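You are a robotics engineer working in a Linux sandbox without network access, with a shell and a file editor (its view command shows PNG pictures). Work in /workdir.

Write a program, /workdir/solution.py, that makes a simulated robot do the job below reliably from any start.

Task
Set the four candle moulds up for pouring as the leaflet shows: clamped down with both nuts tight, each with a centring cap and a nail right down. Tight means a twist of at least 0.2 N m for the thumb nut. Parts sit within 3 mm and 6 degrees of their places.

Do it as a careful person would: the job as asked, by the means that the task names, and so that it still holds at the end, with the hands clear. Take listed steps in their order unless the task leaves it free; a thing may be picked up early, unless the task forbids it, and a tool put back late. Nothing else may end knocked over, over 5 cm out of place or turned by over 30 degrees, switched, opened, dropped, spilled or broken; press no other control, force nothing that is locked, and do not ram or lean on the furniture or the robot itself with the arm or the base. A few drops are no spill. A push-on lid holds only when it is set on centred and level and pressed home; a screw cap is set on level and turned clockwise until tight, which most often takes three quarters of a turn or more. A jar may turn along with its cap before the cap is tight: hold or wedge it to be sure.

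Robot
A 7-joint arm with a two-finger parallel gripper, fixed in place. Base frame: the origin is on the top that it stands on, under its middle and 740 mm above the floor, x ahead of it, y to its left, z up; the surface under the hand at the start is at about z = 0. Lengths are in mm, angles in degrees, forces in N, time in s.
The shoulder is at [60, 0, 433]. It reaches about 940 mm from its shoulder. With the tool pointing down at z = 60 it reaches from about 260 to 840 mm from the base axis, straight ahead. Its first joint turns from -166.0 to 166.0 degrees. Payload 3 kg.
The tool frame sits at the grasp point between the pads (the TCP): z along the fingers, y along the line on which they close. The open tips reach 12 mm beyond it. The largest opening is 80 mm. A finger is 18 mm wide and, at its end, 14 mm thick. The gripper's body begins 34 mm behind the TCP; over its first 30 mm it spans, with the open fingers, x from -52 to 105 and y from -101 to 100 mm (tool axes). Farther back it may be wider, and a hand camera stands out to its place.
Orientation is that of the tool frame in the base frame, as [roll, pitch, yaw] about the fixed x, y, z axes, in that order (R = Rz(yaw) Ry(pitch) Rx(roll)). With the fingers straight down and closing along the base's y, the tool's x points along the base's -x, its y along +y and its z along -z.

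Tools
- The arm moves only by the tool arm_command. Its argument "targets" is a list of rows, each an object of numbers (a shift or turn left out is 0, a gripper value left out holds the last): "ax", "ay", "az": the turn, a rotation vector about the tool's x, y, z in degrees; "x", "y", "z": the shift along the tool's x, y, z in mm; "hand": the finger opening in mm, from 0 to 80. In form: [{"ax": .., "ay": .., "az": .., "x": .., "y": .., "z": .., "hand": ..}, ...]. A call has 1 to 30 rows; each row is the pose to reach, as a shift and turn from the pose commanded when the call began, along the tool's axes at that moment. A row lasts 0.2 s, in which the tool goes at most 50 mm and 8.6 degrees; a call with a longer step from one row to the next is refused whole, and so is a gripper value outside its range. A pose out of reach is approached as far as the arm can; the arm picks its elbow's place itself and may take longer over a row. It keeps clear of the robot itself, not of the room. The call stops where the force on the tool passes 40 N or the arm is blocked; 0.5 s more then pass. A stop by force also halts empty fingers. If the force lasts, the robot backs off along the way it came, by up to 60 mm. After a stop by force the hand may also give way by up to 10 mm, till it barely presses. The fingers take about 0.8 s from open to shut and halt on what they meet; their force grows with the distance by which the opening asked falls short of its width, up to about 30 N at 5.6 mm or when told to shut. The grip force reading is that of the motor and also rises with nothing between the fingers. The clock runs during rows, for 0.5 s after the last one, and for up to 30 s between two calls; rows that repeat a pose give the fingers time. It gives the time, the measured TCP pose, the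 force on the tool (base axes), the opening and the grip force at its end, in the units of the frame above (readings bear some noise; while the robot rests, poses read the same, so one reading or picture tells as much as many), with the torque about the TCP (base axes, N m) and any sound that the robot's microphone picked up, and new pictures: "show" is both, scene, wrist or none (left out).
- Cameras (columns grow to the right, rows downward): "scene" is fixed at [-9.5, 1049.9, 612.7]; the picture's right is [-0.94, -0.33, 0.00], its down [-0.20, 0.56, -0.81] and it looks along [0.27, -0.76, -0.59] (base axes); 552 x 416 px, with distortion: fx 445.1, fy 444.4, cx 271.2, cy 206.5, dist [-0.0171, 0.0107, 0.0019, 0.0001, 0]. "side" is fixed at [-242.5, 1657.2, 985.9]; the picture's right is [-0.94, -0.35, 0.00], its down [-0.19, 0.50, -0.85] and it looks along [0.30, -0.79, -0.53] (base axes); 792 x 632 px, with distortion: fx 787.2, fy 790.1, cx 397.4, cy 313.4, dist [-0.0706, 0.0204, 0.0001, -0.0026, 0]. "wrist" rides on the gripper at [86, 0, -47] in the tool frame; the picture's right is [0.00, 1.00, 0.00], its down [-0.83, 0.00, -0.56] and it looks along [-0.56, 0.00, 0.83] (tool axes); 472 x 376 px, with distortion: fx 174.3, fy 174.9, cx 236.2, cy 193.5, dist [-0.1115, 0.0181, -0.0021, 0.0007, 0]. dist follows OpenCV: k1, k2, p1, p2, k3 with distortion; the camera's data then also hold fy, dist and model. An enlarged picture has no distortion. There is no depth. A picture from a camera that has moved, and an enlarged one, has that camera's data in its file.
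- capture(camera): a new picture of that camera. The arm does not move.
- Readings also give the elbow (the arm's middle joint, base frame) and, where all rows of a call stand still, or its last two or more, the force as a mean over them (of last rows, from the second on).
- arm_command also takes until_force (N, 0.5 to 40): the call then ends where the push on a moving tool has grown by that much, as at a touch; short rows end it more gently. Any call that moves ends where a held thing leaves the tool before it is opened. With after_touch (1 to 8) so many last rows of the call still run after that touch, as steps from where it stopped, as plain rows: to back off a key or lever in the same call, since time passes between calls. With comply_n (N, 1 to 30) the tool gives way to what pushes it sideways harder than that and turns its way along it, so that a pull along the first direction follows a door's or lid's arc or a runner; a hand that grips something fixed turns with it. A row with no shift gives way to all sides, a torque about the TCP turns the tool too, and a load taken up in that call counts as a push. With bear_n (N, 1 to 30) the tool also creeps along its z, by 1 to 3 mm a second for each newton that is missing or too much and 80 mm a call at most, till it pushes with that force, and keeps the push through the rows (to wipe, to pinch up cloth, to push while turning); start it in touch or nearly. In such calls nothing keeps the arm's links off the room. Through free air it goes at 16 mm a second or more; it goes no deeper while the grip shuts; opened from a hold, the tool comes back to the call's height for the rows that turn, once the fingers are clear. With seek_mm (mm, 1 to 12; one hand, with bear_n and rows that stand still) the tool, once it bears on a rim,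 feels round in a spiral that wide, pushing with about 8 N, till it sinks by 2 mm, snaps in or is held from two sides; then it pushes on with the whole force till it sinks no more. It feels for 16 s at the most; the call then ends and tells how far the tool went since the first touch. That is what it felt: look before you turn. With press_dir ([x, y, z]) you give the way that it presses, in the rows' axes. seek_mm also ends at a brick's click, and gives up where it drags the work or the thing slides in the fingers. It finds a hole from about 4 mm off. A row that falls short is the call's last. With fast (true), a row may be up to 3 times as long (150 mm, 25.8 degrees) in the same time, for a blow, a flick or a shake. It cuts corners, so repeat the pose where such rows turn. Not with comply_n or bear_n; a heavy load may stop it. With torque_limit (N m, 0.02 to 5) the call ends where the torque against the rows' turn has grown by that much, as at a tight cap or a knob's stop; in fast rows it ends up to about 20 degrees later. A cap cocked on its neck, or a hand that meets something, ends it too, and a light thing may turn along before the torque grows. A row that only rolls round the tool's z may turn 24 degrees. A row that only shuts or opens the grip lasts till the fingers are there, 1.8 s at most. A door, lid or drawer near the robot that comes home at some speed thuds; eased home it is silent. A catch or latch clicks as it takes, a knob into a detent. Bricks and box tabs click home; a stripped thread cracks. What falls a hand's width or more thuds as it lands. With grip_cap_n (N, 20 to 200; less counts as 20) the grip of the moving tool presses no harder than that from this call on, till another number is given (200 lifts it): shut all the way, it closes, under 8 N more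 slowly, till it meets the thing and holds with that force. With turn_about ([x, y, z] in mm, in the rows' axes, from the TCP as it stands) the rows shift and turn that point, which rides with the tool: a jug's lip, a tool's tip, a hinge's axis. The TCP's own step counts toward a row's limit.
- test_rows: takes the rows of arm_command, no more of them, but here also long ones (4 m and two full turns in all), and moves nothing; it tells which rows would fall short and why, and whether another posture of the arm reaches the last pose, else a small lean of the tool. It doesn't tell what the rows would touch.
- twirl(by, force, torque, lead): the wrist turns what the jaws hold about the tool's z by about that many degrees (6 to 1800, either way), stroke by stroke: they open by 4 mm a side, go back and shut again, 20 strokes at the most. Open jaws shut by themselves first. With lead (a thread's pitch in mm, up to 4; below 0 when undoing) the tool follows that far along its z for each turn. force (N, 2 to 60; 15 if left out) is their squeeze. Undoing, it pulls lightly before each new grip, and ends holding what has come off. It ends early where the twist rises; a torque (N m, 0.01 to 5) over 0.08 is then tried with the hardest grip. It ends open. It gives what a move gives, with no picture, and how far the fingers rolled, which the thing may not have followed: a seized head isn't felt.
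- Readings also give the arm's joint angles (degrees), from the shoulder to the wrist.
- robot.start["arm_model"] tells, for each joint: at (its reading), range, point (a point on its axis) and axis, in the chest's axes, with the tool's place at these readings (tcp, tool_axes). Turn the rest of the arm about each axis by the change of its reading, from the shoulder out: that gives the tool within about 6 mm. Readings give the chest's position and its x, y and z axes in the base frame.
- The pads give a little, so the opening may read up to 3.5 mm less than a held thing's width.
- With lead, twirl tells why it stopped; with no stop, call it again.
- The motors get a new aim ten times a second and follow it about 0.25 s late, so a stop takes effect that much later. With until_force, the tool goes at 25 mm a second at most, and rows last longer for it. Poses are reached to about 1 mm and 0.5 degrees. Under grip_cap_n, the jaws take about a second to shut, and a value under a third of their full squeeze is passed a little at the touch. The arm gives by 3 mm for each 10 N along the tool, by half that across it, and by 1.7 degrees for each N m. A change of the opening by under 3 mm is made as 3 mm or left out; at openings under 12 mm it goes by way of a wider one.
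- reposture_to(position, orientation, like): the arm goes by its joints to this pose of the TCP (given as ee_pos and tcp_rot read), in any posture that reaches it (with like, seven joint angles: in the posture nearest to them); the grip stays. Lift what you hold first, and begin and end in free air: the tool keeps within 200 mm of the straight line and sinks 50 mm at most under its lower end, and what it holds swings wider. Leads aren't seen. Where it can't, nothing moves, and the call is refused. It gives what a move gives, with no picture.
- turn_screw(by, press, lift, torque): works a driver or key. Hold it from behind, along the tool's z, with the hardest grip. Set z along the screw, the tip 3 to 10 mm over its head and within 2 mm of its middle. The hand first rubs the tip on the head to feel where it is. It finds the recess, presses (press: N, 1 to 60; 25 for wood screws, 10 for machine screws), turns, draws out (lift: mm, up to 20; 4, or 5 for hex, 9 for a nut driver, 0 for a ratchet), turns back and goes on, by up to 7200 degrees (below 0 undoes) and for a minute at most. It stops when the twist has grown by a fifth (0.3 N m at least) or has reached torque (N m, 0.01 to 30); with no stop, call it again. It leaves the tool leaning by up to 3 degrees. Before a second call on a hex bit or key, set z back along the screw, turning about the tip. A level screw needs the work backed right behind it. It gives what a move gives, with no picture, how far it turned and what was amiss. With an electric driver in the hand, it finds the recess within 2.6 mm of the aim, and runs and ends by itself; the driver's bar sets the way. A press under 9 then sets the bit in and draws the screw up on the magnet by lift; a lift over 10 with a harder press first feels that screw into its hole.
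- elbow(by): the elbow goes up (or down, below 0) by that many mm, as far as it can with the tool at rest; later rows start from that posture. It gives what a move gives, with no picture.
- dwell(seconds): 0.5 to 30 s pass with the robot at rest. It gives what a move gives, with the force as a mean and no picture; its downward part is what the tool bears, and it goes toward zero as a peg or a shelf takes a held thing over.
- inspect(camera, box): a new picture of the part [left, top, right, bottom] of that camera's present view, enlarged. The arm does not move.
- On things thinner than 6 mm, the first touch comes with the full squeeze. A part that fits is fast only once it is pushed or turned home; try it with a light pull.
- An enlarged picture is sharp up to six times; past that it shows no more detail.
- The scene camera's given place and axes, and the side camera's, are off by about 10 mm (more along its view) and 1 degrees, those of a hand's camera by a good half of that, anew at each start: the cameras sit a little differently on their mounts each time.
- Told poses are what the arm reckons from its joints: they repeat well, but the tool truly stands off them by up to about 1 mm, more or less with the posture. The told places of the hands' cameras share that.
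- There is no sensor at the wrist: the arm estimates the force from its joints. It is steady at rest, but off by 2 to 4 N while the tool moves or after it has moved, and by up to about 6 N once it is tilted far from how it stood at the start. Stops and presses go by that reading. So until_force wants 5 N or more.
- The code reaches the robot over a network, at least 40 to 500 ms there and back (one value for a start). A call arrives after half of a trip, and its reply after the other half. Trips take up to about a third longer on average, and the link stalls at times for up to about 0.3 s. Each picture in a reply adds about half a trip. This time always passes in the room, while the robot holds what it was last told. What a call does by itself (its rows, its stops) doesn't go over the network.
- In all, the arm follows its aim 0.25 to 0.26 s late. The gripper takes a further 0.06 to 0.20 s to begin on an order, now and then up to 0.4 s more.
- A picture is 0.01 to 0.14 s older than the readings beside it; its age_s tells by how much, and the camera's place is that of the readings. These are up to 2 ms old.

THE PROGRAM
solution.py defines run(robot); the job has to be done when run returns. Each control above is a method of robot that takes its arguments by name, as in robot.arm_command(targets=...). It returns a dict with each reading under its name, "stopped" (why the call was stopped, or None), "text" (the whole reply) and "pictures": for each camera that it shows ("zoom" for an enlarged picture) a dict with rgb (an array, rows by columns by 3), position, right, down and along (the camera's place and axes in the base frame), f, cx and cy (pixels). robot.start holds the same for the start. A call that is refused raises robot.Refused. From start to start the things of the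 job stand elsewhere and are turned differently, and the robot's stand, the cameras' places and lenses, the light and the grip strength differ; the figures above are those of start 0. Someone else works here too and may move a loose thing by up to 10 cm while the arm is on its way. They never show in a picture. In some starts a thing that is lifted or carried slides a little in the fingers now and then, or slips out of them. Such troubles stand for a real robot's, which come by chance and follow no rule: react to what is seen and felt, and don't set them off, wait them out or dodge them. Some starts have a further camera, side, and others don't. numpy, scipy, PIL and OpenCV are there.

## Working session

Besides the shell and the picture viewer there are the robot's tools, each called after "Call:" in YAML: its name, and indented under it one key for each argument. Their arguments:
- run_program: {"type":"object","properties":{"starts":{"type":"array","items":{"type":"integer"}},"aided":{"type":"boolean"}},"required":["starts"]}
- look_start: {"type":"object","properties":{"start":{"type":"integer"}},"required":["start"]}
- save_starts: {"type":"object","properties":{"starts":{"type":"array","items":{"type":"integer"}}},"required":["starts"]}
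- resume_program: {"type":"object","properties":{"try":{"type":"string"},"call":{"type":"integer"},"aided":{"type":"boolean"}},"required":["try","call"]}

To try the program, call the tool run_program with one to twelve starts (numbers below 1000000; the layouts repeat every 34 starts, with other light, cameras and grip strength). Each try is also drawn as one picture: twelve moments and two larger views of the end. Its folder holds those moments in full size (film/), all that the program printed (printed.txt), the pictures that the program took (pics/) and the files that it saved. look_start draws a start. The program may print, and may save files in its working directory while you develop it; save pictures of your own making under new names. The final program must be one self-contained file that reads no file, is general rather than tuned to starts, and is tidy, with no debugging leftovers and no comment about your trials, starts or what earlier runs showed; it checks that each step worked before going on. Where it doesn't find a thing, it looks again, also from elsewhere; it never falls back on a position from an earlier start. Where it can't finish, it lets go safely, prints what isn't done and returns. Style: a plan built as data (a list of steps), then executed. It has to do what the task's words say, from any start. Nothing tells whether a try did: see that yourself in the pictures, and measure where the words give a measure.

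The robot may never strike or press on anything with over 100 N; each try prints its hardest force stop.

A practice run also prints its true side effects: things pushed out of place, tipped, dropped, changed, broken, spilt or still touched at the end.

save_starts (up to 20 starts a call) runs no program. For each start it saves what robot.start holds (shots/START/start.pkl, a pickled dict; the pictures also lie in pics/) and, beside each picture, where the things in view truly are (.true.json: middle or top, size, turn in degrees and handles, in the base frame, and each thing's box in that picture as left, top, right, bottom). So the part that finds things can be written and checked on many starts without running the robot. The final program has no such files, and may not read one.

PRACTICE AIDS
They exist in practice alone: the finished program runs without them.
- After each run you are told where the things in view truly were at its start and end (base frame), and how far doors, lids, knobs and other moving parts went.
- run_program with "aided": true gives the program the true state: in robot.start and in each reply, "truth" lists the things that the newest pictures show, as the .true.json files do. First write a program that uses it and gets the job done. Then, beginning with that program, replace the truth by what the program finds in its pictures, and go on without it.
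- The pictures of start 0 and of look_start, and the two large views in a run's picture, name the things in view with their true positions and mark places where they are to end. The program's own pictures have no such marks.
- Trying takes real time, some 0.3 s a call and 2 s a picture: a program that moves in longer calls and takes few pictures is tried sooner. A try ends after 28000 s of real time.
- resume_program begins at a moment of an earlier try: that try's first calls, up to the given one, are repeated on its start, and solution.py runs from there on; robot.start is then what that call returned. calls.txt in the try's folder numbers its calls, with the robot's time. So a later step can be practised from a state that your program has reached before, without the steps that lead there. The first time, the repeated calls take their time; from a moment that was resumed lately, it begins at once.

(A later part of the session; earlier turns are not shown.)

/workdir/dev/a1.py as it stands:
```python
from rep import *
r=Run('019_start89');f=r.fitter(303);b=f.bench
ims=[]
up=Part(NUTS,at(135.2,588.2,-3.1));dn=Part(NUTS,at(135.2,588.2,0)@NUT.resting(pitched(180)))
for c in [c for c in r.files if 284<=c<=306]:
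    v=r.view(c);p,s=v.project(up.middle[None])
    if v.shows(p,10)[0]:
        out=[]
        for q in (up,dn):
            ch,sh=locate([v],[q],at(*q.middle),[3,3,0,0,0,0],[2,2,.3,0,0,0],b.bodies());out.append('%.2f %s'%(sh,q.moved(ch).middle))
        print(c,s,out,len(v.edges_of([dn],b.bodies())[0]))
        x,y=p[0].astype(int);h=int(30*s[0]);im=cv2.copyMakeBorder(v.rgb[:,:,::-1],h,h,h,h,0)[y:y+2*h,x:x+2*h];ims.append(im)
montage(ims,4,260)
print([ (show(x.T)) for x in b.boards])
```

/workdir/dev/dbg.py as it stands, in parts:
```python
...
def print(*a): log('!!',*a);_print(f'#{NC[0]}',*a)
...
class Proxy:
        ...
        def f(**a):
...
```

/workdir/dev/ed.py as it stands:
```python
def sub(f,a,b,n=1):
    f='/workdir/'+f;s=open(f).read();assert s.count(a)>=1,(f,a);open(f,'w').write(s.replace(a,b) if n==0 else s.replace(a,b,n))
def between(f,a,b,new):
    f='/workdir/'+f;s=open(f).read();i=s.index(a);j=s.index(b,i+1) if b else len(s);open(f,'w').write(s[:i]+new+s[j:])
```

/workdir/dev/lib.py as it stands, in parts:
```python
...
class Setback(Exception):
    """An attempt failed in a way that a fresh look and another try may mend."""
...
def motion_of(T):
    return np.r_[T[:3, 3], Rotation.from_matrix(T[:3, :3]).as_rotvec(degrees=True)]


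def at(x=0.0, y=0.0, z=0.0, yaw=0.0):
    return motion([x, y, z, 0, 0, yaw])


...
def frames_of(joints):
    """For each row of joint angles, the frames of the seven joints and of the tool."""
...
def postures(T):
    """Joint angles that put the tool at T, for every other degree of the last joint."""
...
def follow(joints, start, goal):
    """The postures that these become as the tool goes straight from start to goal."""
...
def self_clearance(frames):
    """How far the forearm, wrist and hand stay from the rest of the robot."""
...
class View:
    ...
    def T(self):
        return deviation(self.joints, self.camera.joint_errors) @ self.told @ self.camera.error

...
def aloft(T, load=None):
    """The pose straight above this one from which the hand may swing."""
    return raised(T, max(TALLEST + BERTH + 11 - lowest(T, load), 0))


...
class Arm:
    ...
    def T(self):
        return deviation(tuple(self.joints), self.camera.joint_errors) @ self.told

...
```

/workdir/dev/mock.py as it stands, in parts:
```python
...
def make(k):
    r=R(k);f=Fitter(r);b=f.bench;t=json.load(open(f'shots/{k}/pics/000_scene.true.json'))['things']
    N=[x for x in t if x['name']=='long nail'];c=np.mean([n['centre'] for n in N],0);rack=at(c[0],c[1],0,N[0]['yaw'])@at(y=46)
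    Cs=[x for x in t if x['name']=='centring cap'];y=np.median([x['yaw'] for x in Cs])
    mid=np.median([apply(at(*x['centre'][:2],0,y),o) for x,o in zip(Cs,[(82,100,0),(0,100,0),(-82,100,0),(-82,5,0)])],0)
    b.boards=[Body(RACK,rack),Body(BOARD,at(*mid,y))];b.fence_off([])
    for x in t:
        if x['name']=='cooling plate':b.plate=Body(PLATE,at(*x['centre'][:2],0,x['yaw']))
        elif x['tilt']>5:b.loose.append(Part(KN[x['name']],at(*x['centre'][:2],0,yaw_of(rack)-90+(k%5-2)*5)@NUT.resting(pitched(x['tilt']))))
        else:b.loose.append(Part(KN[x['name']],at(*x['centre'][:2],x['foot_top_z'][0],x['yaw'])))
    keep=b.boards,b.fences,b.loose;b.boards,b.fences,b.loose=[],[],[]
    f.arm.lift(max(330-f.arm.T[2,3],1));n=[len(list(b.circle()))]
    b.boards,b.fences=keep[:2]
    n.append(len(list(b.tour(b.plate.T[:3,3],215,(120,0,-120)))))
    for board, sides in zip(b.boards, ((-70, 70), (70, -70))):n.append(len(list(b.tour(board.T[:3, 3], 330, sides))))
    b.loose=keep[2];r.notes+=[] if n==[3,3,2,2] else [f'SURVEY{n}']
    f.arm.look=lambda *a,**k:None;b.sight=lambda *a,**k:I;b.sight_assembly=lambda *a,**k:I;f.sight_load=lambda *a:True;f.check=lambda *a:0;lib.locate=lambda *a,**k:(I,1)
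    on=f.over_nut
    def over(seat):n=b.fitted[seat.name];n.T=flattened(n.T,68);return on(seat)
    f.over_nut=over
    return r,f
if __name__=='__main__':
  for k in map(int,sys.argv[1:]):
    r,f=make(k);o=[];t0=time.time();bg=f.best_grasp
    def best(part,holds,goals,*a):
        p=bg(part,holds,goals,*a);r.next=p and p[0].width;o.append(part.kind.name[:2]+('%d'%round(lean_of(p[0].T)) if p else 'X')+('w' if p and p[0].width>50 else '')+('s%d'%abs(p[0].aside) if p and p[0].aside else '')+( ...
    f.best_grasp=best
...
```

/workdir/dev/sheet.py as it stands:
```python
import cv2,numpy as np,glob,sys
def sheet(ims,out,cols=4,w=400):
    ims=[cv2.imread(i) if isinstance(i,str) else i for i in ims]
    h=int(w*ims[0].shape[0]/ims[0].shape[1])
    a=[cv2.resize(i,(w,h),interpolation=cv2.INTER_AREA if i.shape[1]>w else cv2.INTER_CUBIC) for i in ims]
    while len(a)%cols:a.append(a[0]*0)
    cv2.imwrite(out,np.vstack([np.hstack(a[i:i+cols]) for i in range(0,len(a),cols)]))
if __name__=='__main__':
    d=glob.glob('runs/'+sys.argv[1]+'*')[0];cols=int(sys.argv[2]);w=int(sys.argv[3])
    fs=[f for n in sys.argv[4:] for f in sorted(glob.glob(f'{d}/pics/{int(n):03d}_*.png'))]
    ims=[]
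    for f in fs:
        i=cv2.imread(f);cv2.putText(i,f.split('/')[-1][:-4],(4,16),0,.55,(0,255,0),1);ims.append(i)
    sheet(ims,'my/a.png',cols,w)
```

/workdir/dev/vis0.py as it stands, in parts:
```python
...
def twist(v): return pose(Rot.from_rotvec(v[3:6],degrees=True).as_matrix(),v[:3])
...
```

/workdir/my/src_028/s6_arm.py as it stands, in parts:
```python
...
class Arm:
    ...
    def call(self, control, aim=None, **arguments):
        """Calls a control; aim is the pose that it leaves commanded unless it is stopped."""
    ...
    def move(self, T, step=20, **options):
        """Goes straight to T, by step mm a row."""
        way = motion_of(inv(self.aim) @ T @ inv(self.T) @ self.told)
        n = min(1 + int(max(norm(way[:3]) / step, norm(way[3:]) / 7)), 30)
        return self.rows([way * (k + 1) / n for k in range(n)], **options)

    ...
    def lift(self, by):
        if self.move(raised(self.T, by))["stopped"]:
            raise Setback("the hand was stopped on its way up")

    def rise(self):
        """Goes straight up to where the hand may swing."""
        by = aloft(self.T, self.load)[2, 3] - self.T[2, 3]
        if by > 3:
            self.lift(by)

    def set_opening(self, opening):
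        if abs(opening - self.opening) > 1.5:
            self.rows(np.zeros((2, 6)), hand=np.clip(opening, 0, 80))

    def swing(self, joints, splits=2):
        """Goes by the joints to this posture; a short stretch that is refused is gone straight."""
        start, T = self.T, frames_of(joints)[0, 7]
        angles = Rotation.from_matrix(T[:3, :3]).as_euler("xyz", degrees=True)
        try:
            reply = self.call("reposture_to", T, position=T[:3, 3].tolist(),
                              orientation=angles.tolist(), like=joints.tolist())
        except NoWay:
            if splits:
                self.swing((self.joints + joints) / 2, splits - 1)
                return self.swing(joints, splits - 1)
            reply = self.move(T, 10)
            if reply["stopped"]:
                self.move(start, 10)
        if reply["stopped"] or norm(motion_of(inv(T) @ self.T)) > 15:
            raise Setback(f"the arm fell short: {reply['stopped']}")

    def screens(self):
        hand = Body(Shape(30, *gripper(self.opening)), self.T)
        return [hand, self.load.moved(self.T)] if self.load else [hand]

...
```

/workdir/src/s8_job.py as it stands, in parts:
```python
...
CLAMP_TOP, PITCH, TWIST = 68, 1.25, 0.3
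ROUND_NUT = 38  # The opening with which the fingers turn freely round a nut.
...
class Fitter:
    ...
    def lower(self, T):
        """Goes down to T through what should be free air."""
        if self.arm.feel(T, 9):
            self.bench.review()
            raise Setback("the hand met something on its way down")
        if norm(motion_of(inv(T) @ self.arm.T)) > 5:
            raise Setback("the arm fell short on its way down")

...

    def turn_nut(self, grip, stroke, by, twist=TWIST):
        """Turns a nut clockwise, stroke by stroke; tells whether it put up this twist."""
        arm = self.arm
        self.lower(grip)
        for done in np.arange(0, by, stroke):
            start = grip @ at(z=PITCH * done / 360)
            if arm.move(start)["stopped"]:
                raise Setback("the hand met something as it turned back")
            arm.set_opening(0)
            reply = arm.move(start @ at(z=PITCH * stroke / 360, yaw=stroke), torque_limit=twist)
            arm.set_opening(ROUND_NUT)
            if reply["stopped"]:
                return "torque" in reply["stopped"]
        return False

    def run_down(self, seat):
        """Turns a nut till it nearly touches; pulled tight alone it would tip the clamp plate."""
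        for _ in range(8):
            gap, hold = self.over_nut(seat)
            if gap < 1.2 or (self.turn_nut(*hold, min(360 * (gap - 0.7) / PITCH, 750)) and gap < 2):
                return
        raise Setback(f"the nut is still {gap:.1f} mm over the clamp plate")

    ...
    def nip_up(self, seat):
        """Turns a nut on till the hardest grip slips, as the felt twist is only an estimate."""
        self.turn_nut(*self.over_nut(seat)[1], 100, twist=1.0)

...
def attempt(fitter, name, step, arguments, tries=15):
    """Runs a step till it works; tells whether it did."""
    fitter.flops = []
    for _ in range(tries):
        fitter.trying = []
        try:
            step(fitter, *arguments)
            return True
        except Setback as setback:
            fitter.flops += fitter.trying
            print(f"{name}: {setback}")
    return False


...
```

```bash
cd /workdir && cat dev/ed.py dev/dbg.py dev/f.sh; ls runs | tail -40; grep -l "robot's body" runs/02[5-9]*/log.txt | while read f; do echo $f $(grep -c "robot's body" $f); done; df -h . | tail -1
```

```text
def sub(f,a,b,n=1):
    f='/workdir/'+f;s=open(f).read();assert s.count(a)>=1,(f,a);open(f,'w').write(s.replace(a,b) if n==0 else s.replace(a,b,n))
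def between(f,a,b,new):
    f='/workdir/'+f;s=open(f).read();i=s.index(a);j=s.index(b,i+1) if b else len(s);open(f,'w').write(s[:i]+new+s[j:])
import warnings;warnings.filterwarnings('ignore','Gimbal')
import time, pickle, sys, traceback
np.set_printoptions(precision=2,suppress=True,linewidth=200)
NC=[0];TRUTH=[None]
_log=open('log.txt','w');_print=print
def log(*a): _print(*a,file=_log,flush=True)
def print(*a): log('!!',*a);_print(f'#{NC[0]}',*a)
def show(T): return np.r_[T[:3,3],Rotation.from_matrix(T[:3,:3]).as_euler('xyz',degrees=True)].round(1)
class Proxy:
    def __init__(s,r):s.r=r;s.start=r.start;s.Refused=r.Refused
    def __getattr__(s,control):
        def f(**a):
            NC[0]+=1
            try:r=getattr(s.r,control)(**a)
            except s.Refused as e:
                log(f'#{NC[0]} REFUSED',control,e,np.array(a.get('like',0)));raise
            if r.get('truth'):TRUTH[0]=r['truth']
            if 'ee_pos' in r:
                extra=[l for l in r['text'].split('\n') if not l.startswith('stopped') and l.split(':')[0] not in ('time_s','ee_pos','tcp_rot','ft_force','torque','width','grasp_force','joint angles','elbow',"joints allow a turn about the tool's z of",'chest position','chest axes','mean force','stopped','stops so far')]
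                o={k:(np.round(v,2).tolist()) for k,v in a.items() if k not in('targets','position','orientation','like')}
                if 'targets' in a:o['to']=[round(v) for v in a['targets'][-1].values()]
                if 'like' in a:o['dq']=int(abs(np.array(r['joint angles'])-a['like']).max())
                log(f'#{NC[0]}',control[:5],o,'t',r['time_s'],r['ee_pos'],'F',r['ft_force'],'w',r['width'],r['grasp_force'],np.round(r['joint angles']).astype(int).tolist(),r['torque'] if control=='twirl' or 'torque_limit' in a else '',(r['stopped'] or '').split(';')[0].replace('the force on the tool changed by as much as was asked','touch'),extra or '')
            return r
        return f
def draw(view,group,others=(),name=None,S=2):
    im=cv2.resize(view.rgb[:,:,::-1],None,fx=S,fy=S,interpolation=cv2.INTER_CUBIC)
    for u in view.project(view.edges_of(group,others)[0])[0]: cv2.circle(im,tuple(int(v) for v in ((u+.5)*S-.5)*8),10,(0,255,0),-1,cv2.LINE_AA,3)
    if name: cv2.imwrite(f'd{NC[0]:04d}_{name}.jpg',im,[1,70])
    return im
_locate=locate
def locate(views,group,frame,spans,play,others=(),*a,**k):
    ch,s=_locate(views,group,frame,spans,play,others,*a,**k);who=sys._getframe(1).f_code.co_name
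    if who not in('sightings','candidates'):
        log('  ',who,'#%d'%NC[0],'%.2f'%s,*(['n%d'%len(views[0].edges_of(group,others)[0])] if who=='sight_assembly' else []),motion_of(inv(frame)@ch@frame).round(1),show(ch@group[0].T))
        if s<.62:draw(views[0],[b.moved(ch) for b in group],others,who)
    return ch,s
_sightings=sightings
def sightings(views,group,rests,*a,**k):
    t=time.process_time();f=_sightings(views,group,rests,*a,**k);n=[n for n,v in globals().items() if v is group[0].shape][0]
    if n in('PLATE','RACK','BOARD','LEAFLET'):log('   sightings',n,'%.0fs'%(time.process_time()-t),*['%.2f %s %d;'%(s,T[:2,3].round().astype(int),yaw_of(T)) for s,T in f[:3]])
    return f
_cand=Bench.candidates
def cand(self,kind,views,spots,step,tilts,least,*a):
    t=time.process_time();f=_cand(self,kind,views,spots,step,tilts,.2,*a)
    log('   cand',kind.name,'#%d'%NC[0],len(views),len(tilts),'%.0fs'%(time.process_time()-t),*['%.2f %s %d;'%(s,p.middle.round().astype(int),tilt_of(p.T)) for s,p in f[:5]])
    if len(views)==3 and f:cv2.imwrite(f'd{NC[0]:04d}_exam.jpg',np.hstack([cv2.resize(draw(v,[f[0][1]],self.bodies()),(520,420)) for v in views]),[1,70])
    return [x for x in f if x[0]>least]
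Bench.candidates=cand
_ratings=ratings
def ratings(*a,**k):
    r=_ratings(*a,**k)
    if sys._getframe(1).f_code.co_name=='check':log('   check',a[1][0].kind.name,r)
    return r
_calibrate=calibrate
def calibrate(c,p,v,o):
    _calibrate(c,p,v,o);log('   cal',motion_of(c.error),show(p.T),np.array([support([x],[p],o) for x,_ in v]),np.array(c.joint_errors))
_best=Fitter.best_grasp
def best(self,part,holds,goals,*a):
    t=time.process_time();r=_best(self,part,holds,goals,*a)
    log('   grasp',holds.__name__[:5],part.kind.name,part.middle.round(),'tilt %d'%tilt_of(part.T),len(goals),'%.0fs'%(time.process_time()-t),r and ('lean %d'%lean_of(r[0].T),show(inv(part.T)@r[0].T).tolist(),r[0].width,float(r[0].aside),'%.1f'%r[0].cost));return r
Fitter.best_grasp=best
_attempt=attempt
SHAPES={id(v):n for n,v in list(globals().items()) if isinstance(v,Shape)}
STATES=[]
def snapshot(f,name):
    b=f.bench;p=lambda x:x and (SHAPES.get(id(x.shape)) or (x.shape.step,[vars(q) for q in x.shape.prisms]),x.T)
    STATES.append(dict(name=name,call=NC[0],error=f.arm.camera.error,je=f.arm.camera.joint_errors,joints=f.arm.joints,plate=p(b.plate),fitted={k:p(v) for k,v in b.fitted.items()},load=p(f.arm.load),**{k:[p(x) for x in getattr(b,k)] for k in('boards','fences','loose')}))
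    pickle.dump(STATES,open('states.pkl','wb'))
def attempt(f,name,*a,**k):
_ts=Bench.take_stock
def ts(self,kind,views,*a,**k):
    class F:bench=self;arm=self.arm
    snapshot(F,'stock '+kind.name);return _ts(self,kind,views,*a,**k)
Bench.take_stock=ts
_run=run
def run(robot):
    try:_run(Proxy(robot))
    except Exception:print(traceback.format_exc()[-900:])
f(){ awk -v a=$2 -v b=$3 '/^#/{n=substr($1,2)+0} n>=a&&n<=b' /workdir/runs/$1/log.txt | sed -E "s/'until_force': /uf/; s/arm_c //; s/'to': //; s/ t [0-9.]+ / /; s/, /,/g; s/  +/ /g; s/'//g" | cut -c1-${4:-230}; }
024_start154
024_start155
024_start156
024_start157
025_start152
025_start154
025_start158
025_start159
025_start160
025_start161
025_start162
025_start164
025_start166
025_start167
025_start168
025_start169
026_start159
026_start162
026_start168
027_start162
027_start171
027_start175
027_start179
028_start204
028_start206
028_start207
028_start210
028_start215
028_start216
028_start217
028_start219
028_start220
028_start221
028_start231
028_start233
029_start162
029_start207
029_start221
029_start254
029_start265
runs/025_start164/log.txt 2
runs/028_start204/log.txt 1
runs/029_start221/log.txt 3
/dev/vda        252G  6.1G   76G   8% /
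```

```bash
cd /workdir && . dev/f.sh; grep -h "robot's body" runs/02[5-9]*/log.txt | cut -c1-420; f 029_start221 352 382 200
```

```text
#468 arm_c {'to': [85, 1, -84, 0, 0, 0]} t 1276.3 [147.7, -141.7, 68.7] F [-0.5, 0.4, 1.3] w 13.9 36.0 [-47, 30, -8, 159, 13, 38, -8]   ["out of reach, approached as far as the arm can: row 2 (row 2: the arm would meet the robot's body; short by 7.0 mm and 0.0 degrees)"]
#471 arm_c {'to': [62, 0, -61, 0, 0, 0]} t 1279.6 [147.8, -141.7, 68.5] F [-0.5, 0.3, 1.5] w 13.9 36.1 [-47, 30, -8, 159, 13, 38, -8]   ["out of reach, approached as far as the arm can: row 1 (row 1: the arm would meet the robot's body; short by 17.0 mm and 0.0 degrees)"]
#381 arm_c {'until_force': 9, 'to': [28, 0, 103, 0, 0, 0]} t 1067.3 [198.6, 18.1, 131.5] F [-2.6, -0.9, 1.1] w 27.9 0.0 [23, 23, -30, 162, -141, -16, -45]   ["out of reach, approached as far as the arm can: row 3 (row 3: the arm would meet the robot's body; short by 4.0 mm and 0.0 degrees)"]
#317 arm_c {'to': [1, 2, -51, 0, 0, 1]} t 655.0 [237.8, 81.3, 103.5] F [-0.5, 0.8, -0.2] w 38.6 0.0 [-32, 23, 29, 167, -124, 14, -19]   ["out of reach, approached as far as the arm can: row 1 (row 1: the arm would meet the robot's body; short by 3.0 mm and 0.0 degrees)"]
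#353 arm_c {'to': [0, 0, -55, 0, 0, 0]} t 736.0 [236.9, 82.2, 92.8] F [1.0, 0.8, 0.4] w 38.0 0.1 [-33, 27, 30, 166, -126, 16, -18]   ["out of reach, approached as far as the arm can: row 1 (row 1: the arm would meet the robot's body; short by 11.0 mm and 0.0 degrees)"]
#377 arm_c {'to': [2, 1, -58, 0, 0, 0]} t 787.0 [236.4, 81.8, 89.0] F [0.0, -0.6, -2.0] w 38.3 0.0 [-33, 28, 29, 165, -127, 17, -17]   ["out of reach, approached as far as the arm can: row 1 (row 1: the arm would meet the robot's body; short by 12.0 mm and 0.0 degrees)"]
#353 {[0,0,-55,0,0,0]} [236.9,82.2,92.8] F [1.0,0.8,0.4] w 38.0 0.1 [-33,27,30,166,-126,16,-18] ["out of reach,approached as far as the arm can: row 1 (row 1: the arm would meet the robots body; short
#354 repos {dq: 1} [237.3,81.9,140.0] F [0.4,1.8,-0.9] w 38.0 0.0 [25,14,-10,161,-157,-6,-75] 
 sight_assembly #355 0.68 n232 [ 0.5 1. -3.1 0. 0. -0.1] [247.8 171.5 -3.1 0. 0. 82.5]
#356 {uf9,[0,-1,28,0,0,0]} [235.7,81.3,111.8] F [1.0,0.0,-1.2] w 38.0 0.0 [11,20,1,161,-150,0,-86] 
 over_nut #357 0.89 [ 0.4 0. -3. 0. 0. 0. ] [236.2 82.6 69.9 0. 0. 82.5]
#359 {uf9,[0,0,28,0,0,0]} [236.2,81.8,84.2] F [-0.2,0.0,0.5] w 38.0 0.0 [4,26,6,159,-150,6,-88] 
#360 {[0,0,0,0,0,0]} [236.1,81.8,84.0] F [0.0,-0.2,0.2] w 38.0 0.0 [4,26,6,159,-150,6,-88] 
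#361 {[0,0,0,0,0,0,0]} [236.1,81.8,84.0] F [0.5,-1.0,0.3] w 25.8 35.0 [4,26,6,159,-150,6,-88] 
#362 {torque_limit: 0.3,[1,0,0,0,0,108]} [234.8,82.6,83.5] F [-1.8,-3.6,-0.3] w 24.6 35.1 [-32,30,29,165,-128,18,-16] [-0.14,-0.06,-0.12] 
#363 {[0,0,0,0,0,0,38]} [234.8,82.6,83.5] F [0.9,0.9,-0.3] w 37.7 0.0 [-32,30,29,165,-128,18,-16] 
#364 {[1,0,0,0,0,-108]} [237.1,82.3,83.3] F [0.4,-0.6,-0.3] w 37.7 0.0 [4,27,6,158,-150,5,-88] 
#365 {[0,0,0,0,0,0,0]} [236.7,82.4,84.2] F [-1.5,0.0,0.5] w 26.1 35.0 [4,26,6,158,-149,5,-88] 
#366 {torque_limit: 0.3,[0,-1,0,0,0,108]} [236.7,81.0,83.4] F [2.0,-6.3,0.2] w 26.1 35.0 [-33,30,29,165,-128,18,-17] [-0.15,0.12,-0.09] 
#367 {[0,0,0,0,0,0,38]} [236.7,81.0,83.4] F [0.6,0.3,-0.6] w 38.0 0.0 [-32,30,29,165,-128,18,-17] 
#368 {[1,0,0,0,0,-108]} [236.9,82.4,82.6] F [-0.4,-0.1,-0.7] w 38.0 0.0 [4,27,6,158,-150,6,-88] 
#369 {[0,0,0,0,0,0,0]} [236.9,82.4,82.5] F [-0.5,0.0,-0.3] w 25.8 35.4 [4,27,6,158,-150,6,-88] 
#370 {torque_limit: 0.3,[0,-1,0,0,0,108]} [236.4,81.8,82.0] F [2.5,-4.8,-0.8] w 24.6 35.3 [-32,30,29,165,-128,18,-17] [-0.11,-0.11,-0.04] 
#371 {[0,0,0,0,0,0,38]} [236.4,81.7,82.0] F [1.1,1.3,-0.8] w 37.7 0.0 [-32,30,29,165,-129,18,-16] 
#372 {[1,0,0,0,0,-108]} [236.9,83.1,82.2] F [-0.2,1.6,-0.8] w 37.7 0.0 [4,27,7,158,-150,6,-88] 
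#373 {[0,0,0,0,0,0,0]} [236.6,82.1,82.4] F [2.6,1.3,-0.9] w 26.1 35.6 [4,27,7,158,-150,6,-88] 
#374 {torque_limit: 0.3,[0,-1,0,0,0,108]} [236.8,81.3,82.1] F [4.2,-5.6,-0.3] w 26.1 35.3 [-33,30,29,164,-128,18,-17] [0.03,-0.05,-0.05] 
#375 {[0,0,0,0,0,0,38]} [236.7,81.3,82.1] F [1.1,0.5,-0.3] w 38.3 0.1 [-33,30,29,164,-129,18,-17] 
 YAW (108,np.float64(348.88053217844833)) {} False (111,[235.0,82.0,78.0],[250.0,171.0,43.0],-99.0) (18,[236.0,82.0,77.0],[250.0,171.0,43.0],-99.0)
#377 {[2,1,-58,0,0,0]} [236.4,81.8,89.0] F [0.0,-0.6,-2.0] w 38.3 0.0 [-33,28,29,165,-127,17,-17] ["out of reach,approached as far as the arm can: row 1 (row 1: the arm would meet the robots body; sho
#378 repos {dq: 2} [322.2,147.7,175.1] F [-0.5,-0.1,1.2] w 38.3 0.1 [-15,2,43,164,7,30,7] 
#379 repos {dq: 1} [236.3,82.3,140.4] F [0.7,1.6,0.4] w 38.3 0.1 [50,9,-1,171,114,0,48] 
 sight_assembly #380 0.10 n248 [ 4.2 -1.4 -0.2 0. 0. 0.9] [248.4 175.6 -0.2 0. 0. 83.4]
 sight_assembly #381 0.14 n248 [ 3.8 -5.1 -0.1 0. 0. -1.2] [255.2 174.3 -0.1 0. 0. 81.4]
#382 {[0,0,0,0,0,0,80]} [236.3,82.3,140.4] F [-0.2,1.6,0.1] w 79.8 0.1 [50,9,-1,171,115,0,47] 
```

```bash
cd /workdir && export OMP_NUM_THREADS=1 OPENBLAS_NUM_THREADS=1 && cd dev && cat > /tmp/a.py <<'E'
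from off import *
for q in ([-33,28,29,165,-127,17,-17],[-32,23,29,167,-124,14,-19],[-47,30,-8,159,13,38,-8],[23,23,-30,162,-141,-16,-45]):
    q=np.array(q,float);T=frames_of(q)[0,7];A=aloft(T)
    print('now',self_clearance(frames_of(q)),T[:3,3],A[2,3]-T[2,3], 'followed',self_clearance(frames_of(follow(q,T,A))))
    c=postures(A);g=self_clearance(frames_of(c))
    for least in (14,20,25):
        cc=c[g>least]
        if not len(cc):print(' none');continue
        b=cc[norm(cc-q,axis=1).argmin()]
        F=frames_of(np.linspace(q,b,9))
        print(' ',least,b.round(),norm(F[:,7,:2,3]-T[:2,3],axis=1).round(1),(F[:,7,2,3]-T[2,3]).round(),self_clearance(F).round())
E
PYTHONPATH=. python3 /tmp/a.py
```

```text
Traceback (most recent call last):
  File "/tmp/a.py", line 1, in <module>
    from off import *
  File "/workdir/dev/off.py", line 2, in <module>
    from lib import *
  File "/workdir/dev/lib.py", line 14, in <module>
    import cv2
ModuleNotFoundError: No module named 'cv2'
```

```bash
cd /workdir && export OMP_NUM_THREADS=1 OPENBLAS_NUM_THREADS=1 && cp /tmp/a.py dev/a1.py && python3 dev/a1.py
```

```text
now [26.64] [241.22  78.73  88.  ] 52.09776418540201 followed [18.21]
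  14 [ -31.   10.   28.  173. -108.    5.  -33.] [0.  1.2 2.  2.5 2.7 2.5 2.  1.1 0. ] [ 0.  7. 14. 21. 27. 34. 40. 46. 52.] [27. 27. 27. 28. 30. 29. 25. 21. 15.]
  20 [ -23.    9.   21.  172. -110.    4.  -31.] [0.  2.8 4.7 5.8 6.1 5.7 4.5 2.6 0. ] [ 0.  6. 13. 19. 25. 32. 39. 45. 52.] [27. 26. 26. 26. 28. 30. 28. 24. 21.]
  25 [  -9.    9.    8.  171. -112.    2.  -27.] [ 0.   5.5  9.3 11.5 12.1 11.2  8.8  5.   0. ] [ 0.  5. 10. 16. 22. 29. 36. 44. 52.] [27. 24. 23. 23. 25. 27. 30. 31. 29.]
now [26.67] [239.28  78.23 102.98] 37.28644912585045 followed [17.27]
  14 [ -31.    9.   29.  173. -109.    5.  -33.] [0.  0.7 1.2 1.5 1.6 1.5 1.2 0.7 0. ] [ 0.  5. 10. 15. 19. 24. 28. 33. 37.] [27. 27. 28. 29. 29. 26. 22. 19. 14.]
  20 [ -15.    9.   14.  172. -111.    3.  -29.] [0.  3.  5.1 6.4 6.7 6.2 4.9 2.8 0. ] [ 0.  4.  8. 12. 17. 21. 26. 32. 37.] [27. 26. 26. 26. 28. 29. 28. 26. 24.]
  25 [  -8.    9.    7.  172. -112.    2.  -27.] [0.  4.  6.8 8.4 8.9 8.2 6.5 3.7 0. ] [ 0.  3.  7. 11. 15. 20. 26. 31. 37.] [27. 25. 25. 25. 26. 28. 30. 29. 28.]
now [26.09] [ 145.63 -138.57   68.06] 74.83220712488455 followed [27.5]
  14 [-44.  11. -14. 165.   6.  50.  -3.] [0.  1.5 2.6 3.2 3.4 3.1 2.5 1.4 0. ] [ 0. 10. 20. 29. 39. 48. 57. 66. 75.] [26. 29. 30. 31. 31. 30. 30. 29. 27.]
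  20 [-44.  11. -14. 165.   6.  50.  -3.] [0.  1.5 2.6 3.2 3.4 3.1 2.5 1.4 0. ] [ 0. 10. 20. 29. 39. 48. 57. 66. 75.] [26. 29. 30. 31. 31. 30. 30. 29. 27.]
  25 [-44.  11. -14. 165.   6.  50.  -3.] [0.  1.5 2.6 3.2 3.4 3.1 2.5 1.4 0. ] [ 0. 10. 20. 29. 39. 48. 57. 66. 75.] [26. 29. 30. 31. 31. 30. 30. 29. 27.]
now [32.34] [199.76  18.85 131.92] 10.08114307359341 followed [32.34]
  14 [  27.   21.  -33.  162. -144.  -18.  -41.] [0.  0.  0.1 0.1 0.1 0.1 0.1 0.  0. ] [ 0.  1.  3.  4.  5.  6.  8.  9. 10.] [32. 32. 32. 32. 32. 32. 32. 32. 32.]
  20 [  27.   21.  -33.  162. -144.  -18.  -41.] [0.  0.  0.1 0.1 0.1 0.1 0.1 0.  0. ] [ 0.  1.  3.  4.  5.  6.  8.  9. 10.] [32. 32. 32. 32. 32. 32. 32. 32. 32.]
  25 [  27.   21.  -33.  162. -144.  -18.  -41.] [0.  0.  0.1 0.1 0.1 0.1 0.1 0.  0. ] [ 0.  1.  3.  4.  5.  6.  8.  9. 10.] [32. 32. 32. 32. 32. 32. 32. 32. 32.]
```

```bash
cd /workdir && export OMP_NUM_THREADS=1 OPENBLAS_NUM_THREADS=1 && cp -r src my/src_ctx11 && cat > dev/a2.py <<'E'
from ed import *
between('src/s8_job.py','    def turn_nut(','    def run_down(','''    def turn_nut(self, grip, stroke, by, twist=TWIST):
        """Turns a nut clockwise, stroke by stroke; tells whether it put up this twist."""
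        arm = self.arm
        self.lower(grip)
        for _ in np.arange(0, by, stroke):
            grip = grip @ at(z=PITCH * stroke / 360)
            arm.set_opening(0)
            stop = arm.move(grip @ at(yaw=stroke), torque_limit=twist)["stopped"]
            arm.set_opening(ROUND_NUT)
            if arm.move(grip)["stopped"]:
                raise Setback("the hand met something as it turned back")
            if stop:
                return "torque" in stop
        return False

''')
sub('src/s8_job.py','100, twist=1.0','200, twist=1.0')
between('src/s6_arm.py','    def rise(','    def set_opening(','''    def rise(self):
        """Goes straight up to where the hand may swing; by the joints if it falls short."""
        above = aloft(self.T, self.load)
        if above[2, 3] > self.T[2, 3] + 3:
            self.lift(above[2, 3] - self.T[2, 3])
        if above[2, 3] > self.T[2, 3] + 15:
            roomy = [joints for joints in postures(above) if self_clearance(frames_of(joints)) > 18]
            for joints in heapq.nsmallest(1, roomy, lambda joints: norm(joints - self.joints)):
                with suppress(NoWay):
                    self.reposture(joints)

''')
between('src/s6_arm.py','    def swing(','    def screens(','''    def reposture(self, joints):
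        T = frames_of(joints)[0, 7]
        angles = Rotation.from_matrix(T[:3, :3]).as_euler("xyz", degrees=True)
        return self.call("reposture_to", T, position=T[:3, 3].tolist(),
                         orientation=angles.tolist(), like=joints.tolist())

    def swing(self, joints, splits=2):
        """Goes by the joints to this posture; a short stretch that is refused is gone straight."""
        start, T = self.T, frames_of(joints)[0, 7]
        try:
            reply = self.reposture(joints)
        except NoWay:
            if splits:
                self.swing((self.joints + joints) / 2, splits - 1)
                return self.swing(joints, splits - 1)
            reply = self.move(T, 10)
            if reply["stopped"]:
                self.move(start, 10)
        if reply["stopped"] or norm(motion_of(inv(T) @ self.T)) > 15:
            raise Setback(f"the arm fell short: {reply['stopped']}")

''')
E
python3 dev/a2.py && python3 dev/build.py dev/dbg.py && (timeout 560 python3 dev/mock.py 17 1 > /tmp/m1.txt 2>&1 & timeout 560 python3 dev/mock.py 25 14 > /tmp/m2.txt 2>&1; wait; cat /tmp/m1.txt /tmp/m2.txt)
```

```text
17 mo45w(6) mo15 mo15 mo15 nu0? nu35?(5) ca45?(7) ca45s26?(8) cl25 nu35 ca35 ca35 ca45(5) ca45s26(9) na35(6) na15 na15 na8 | < 2 down:-138><n nut 2:-138><n nut 2:-139><n nut 2:-139><n nut 2:-138><n nut 2:-139><n nut 2:-139><ut 2 up:-138>< 1 home:150>< 2 home:148>< 3 home:147> 74 3840 260s
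1 mo8 mo15 nu0? nu0? ca25? ca45?(5) ca15 ca0(6) ca35(4) ca45(5) | <t cap 2:138> 64 2987 143s
25 mo0(6) mo15 mo15 mo15 ca45?(6) ca55?(6) cl15 nu15 nu35(4) ca25 ca35 ca45(5) ca45(7) na25(6) na15 na15 | <mould 1:-157>< 2 down:-140><n nut 2:-140><n nut 2:-141><n nut 2:-141><n nut 2:-140><n nut 2:-141><n nut 2:-141><ut 2 up:-140>< 1 home:-150>< 2 home:-146>< 3 home:-145> 68 4200 261s
14 mo25w mo15 mo15 mo15 nu0? nu0? ca45?(5) caX? caX? caX? ^^^^^^^^^^^^^^^^^^^^^
  File "/workdir/dev/lib.py", line 1134, in rows
    return self.call("arm_command", self.aim @ motion(steps[-1]), targets=rows, **options)
           ~~~~~~~~~^^^^^^^^^^^^^^^^^^^^^^^^^^^^^^^^^^^^^^^^^^^^^^^^^^^^^^^^^^^^^^^^^^^^^^
  File "/workdir/dev/lib.py", line 1111, in call
    slipped = abs(reply["width"] - self.opening) > 2 or reply["grasp_force"] < 5
                  ~~~~~~~~~~~~~~~^~~~~~~~~~~~~~
TypeError: unsupported operand type(s) for -: 'NoneType' and 'float'
 |  22 1211 87s
```

```bash
cd /workdir && export OMP_NUM_THREADS=1 OPENBLAS_NUM_THREADS=1 && cat > dev/a2.py <<'E'
from ed import *
sub('dev/mock.py',"r.next=p and p[0].width;","")
sub('dev/mock.py',"    f.over_nut=over\n","""    f.over_nut=over
    tk=f.take
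    def take(part,grasp,joints):r.next=grasp.width;return tk(part,grasp,joints)
    f.take=take
""")
sub('src/s8_job.py',"except Setback as setback:","except (Setback, ValueError) as setback:")
E
python3 dev/a2.py && python3 dev/build.py dev/dbg.py && tail -5 solution.py
```

```text
Bench.take_stock=ts
_run=run
def run(robot):
    try:_run(Proxy(robot))
    except Exception:print(traceback.format_exc()[-900:])
```

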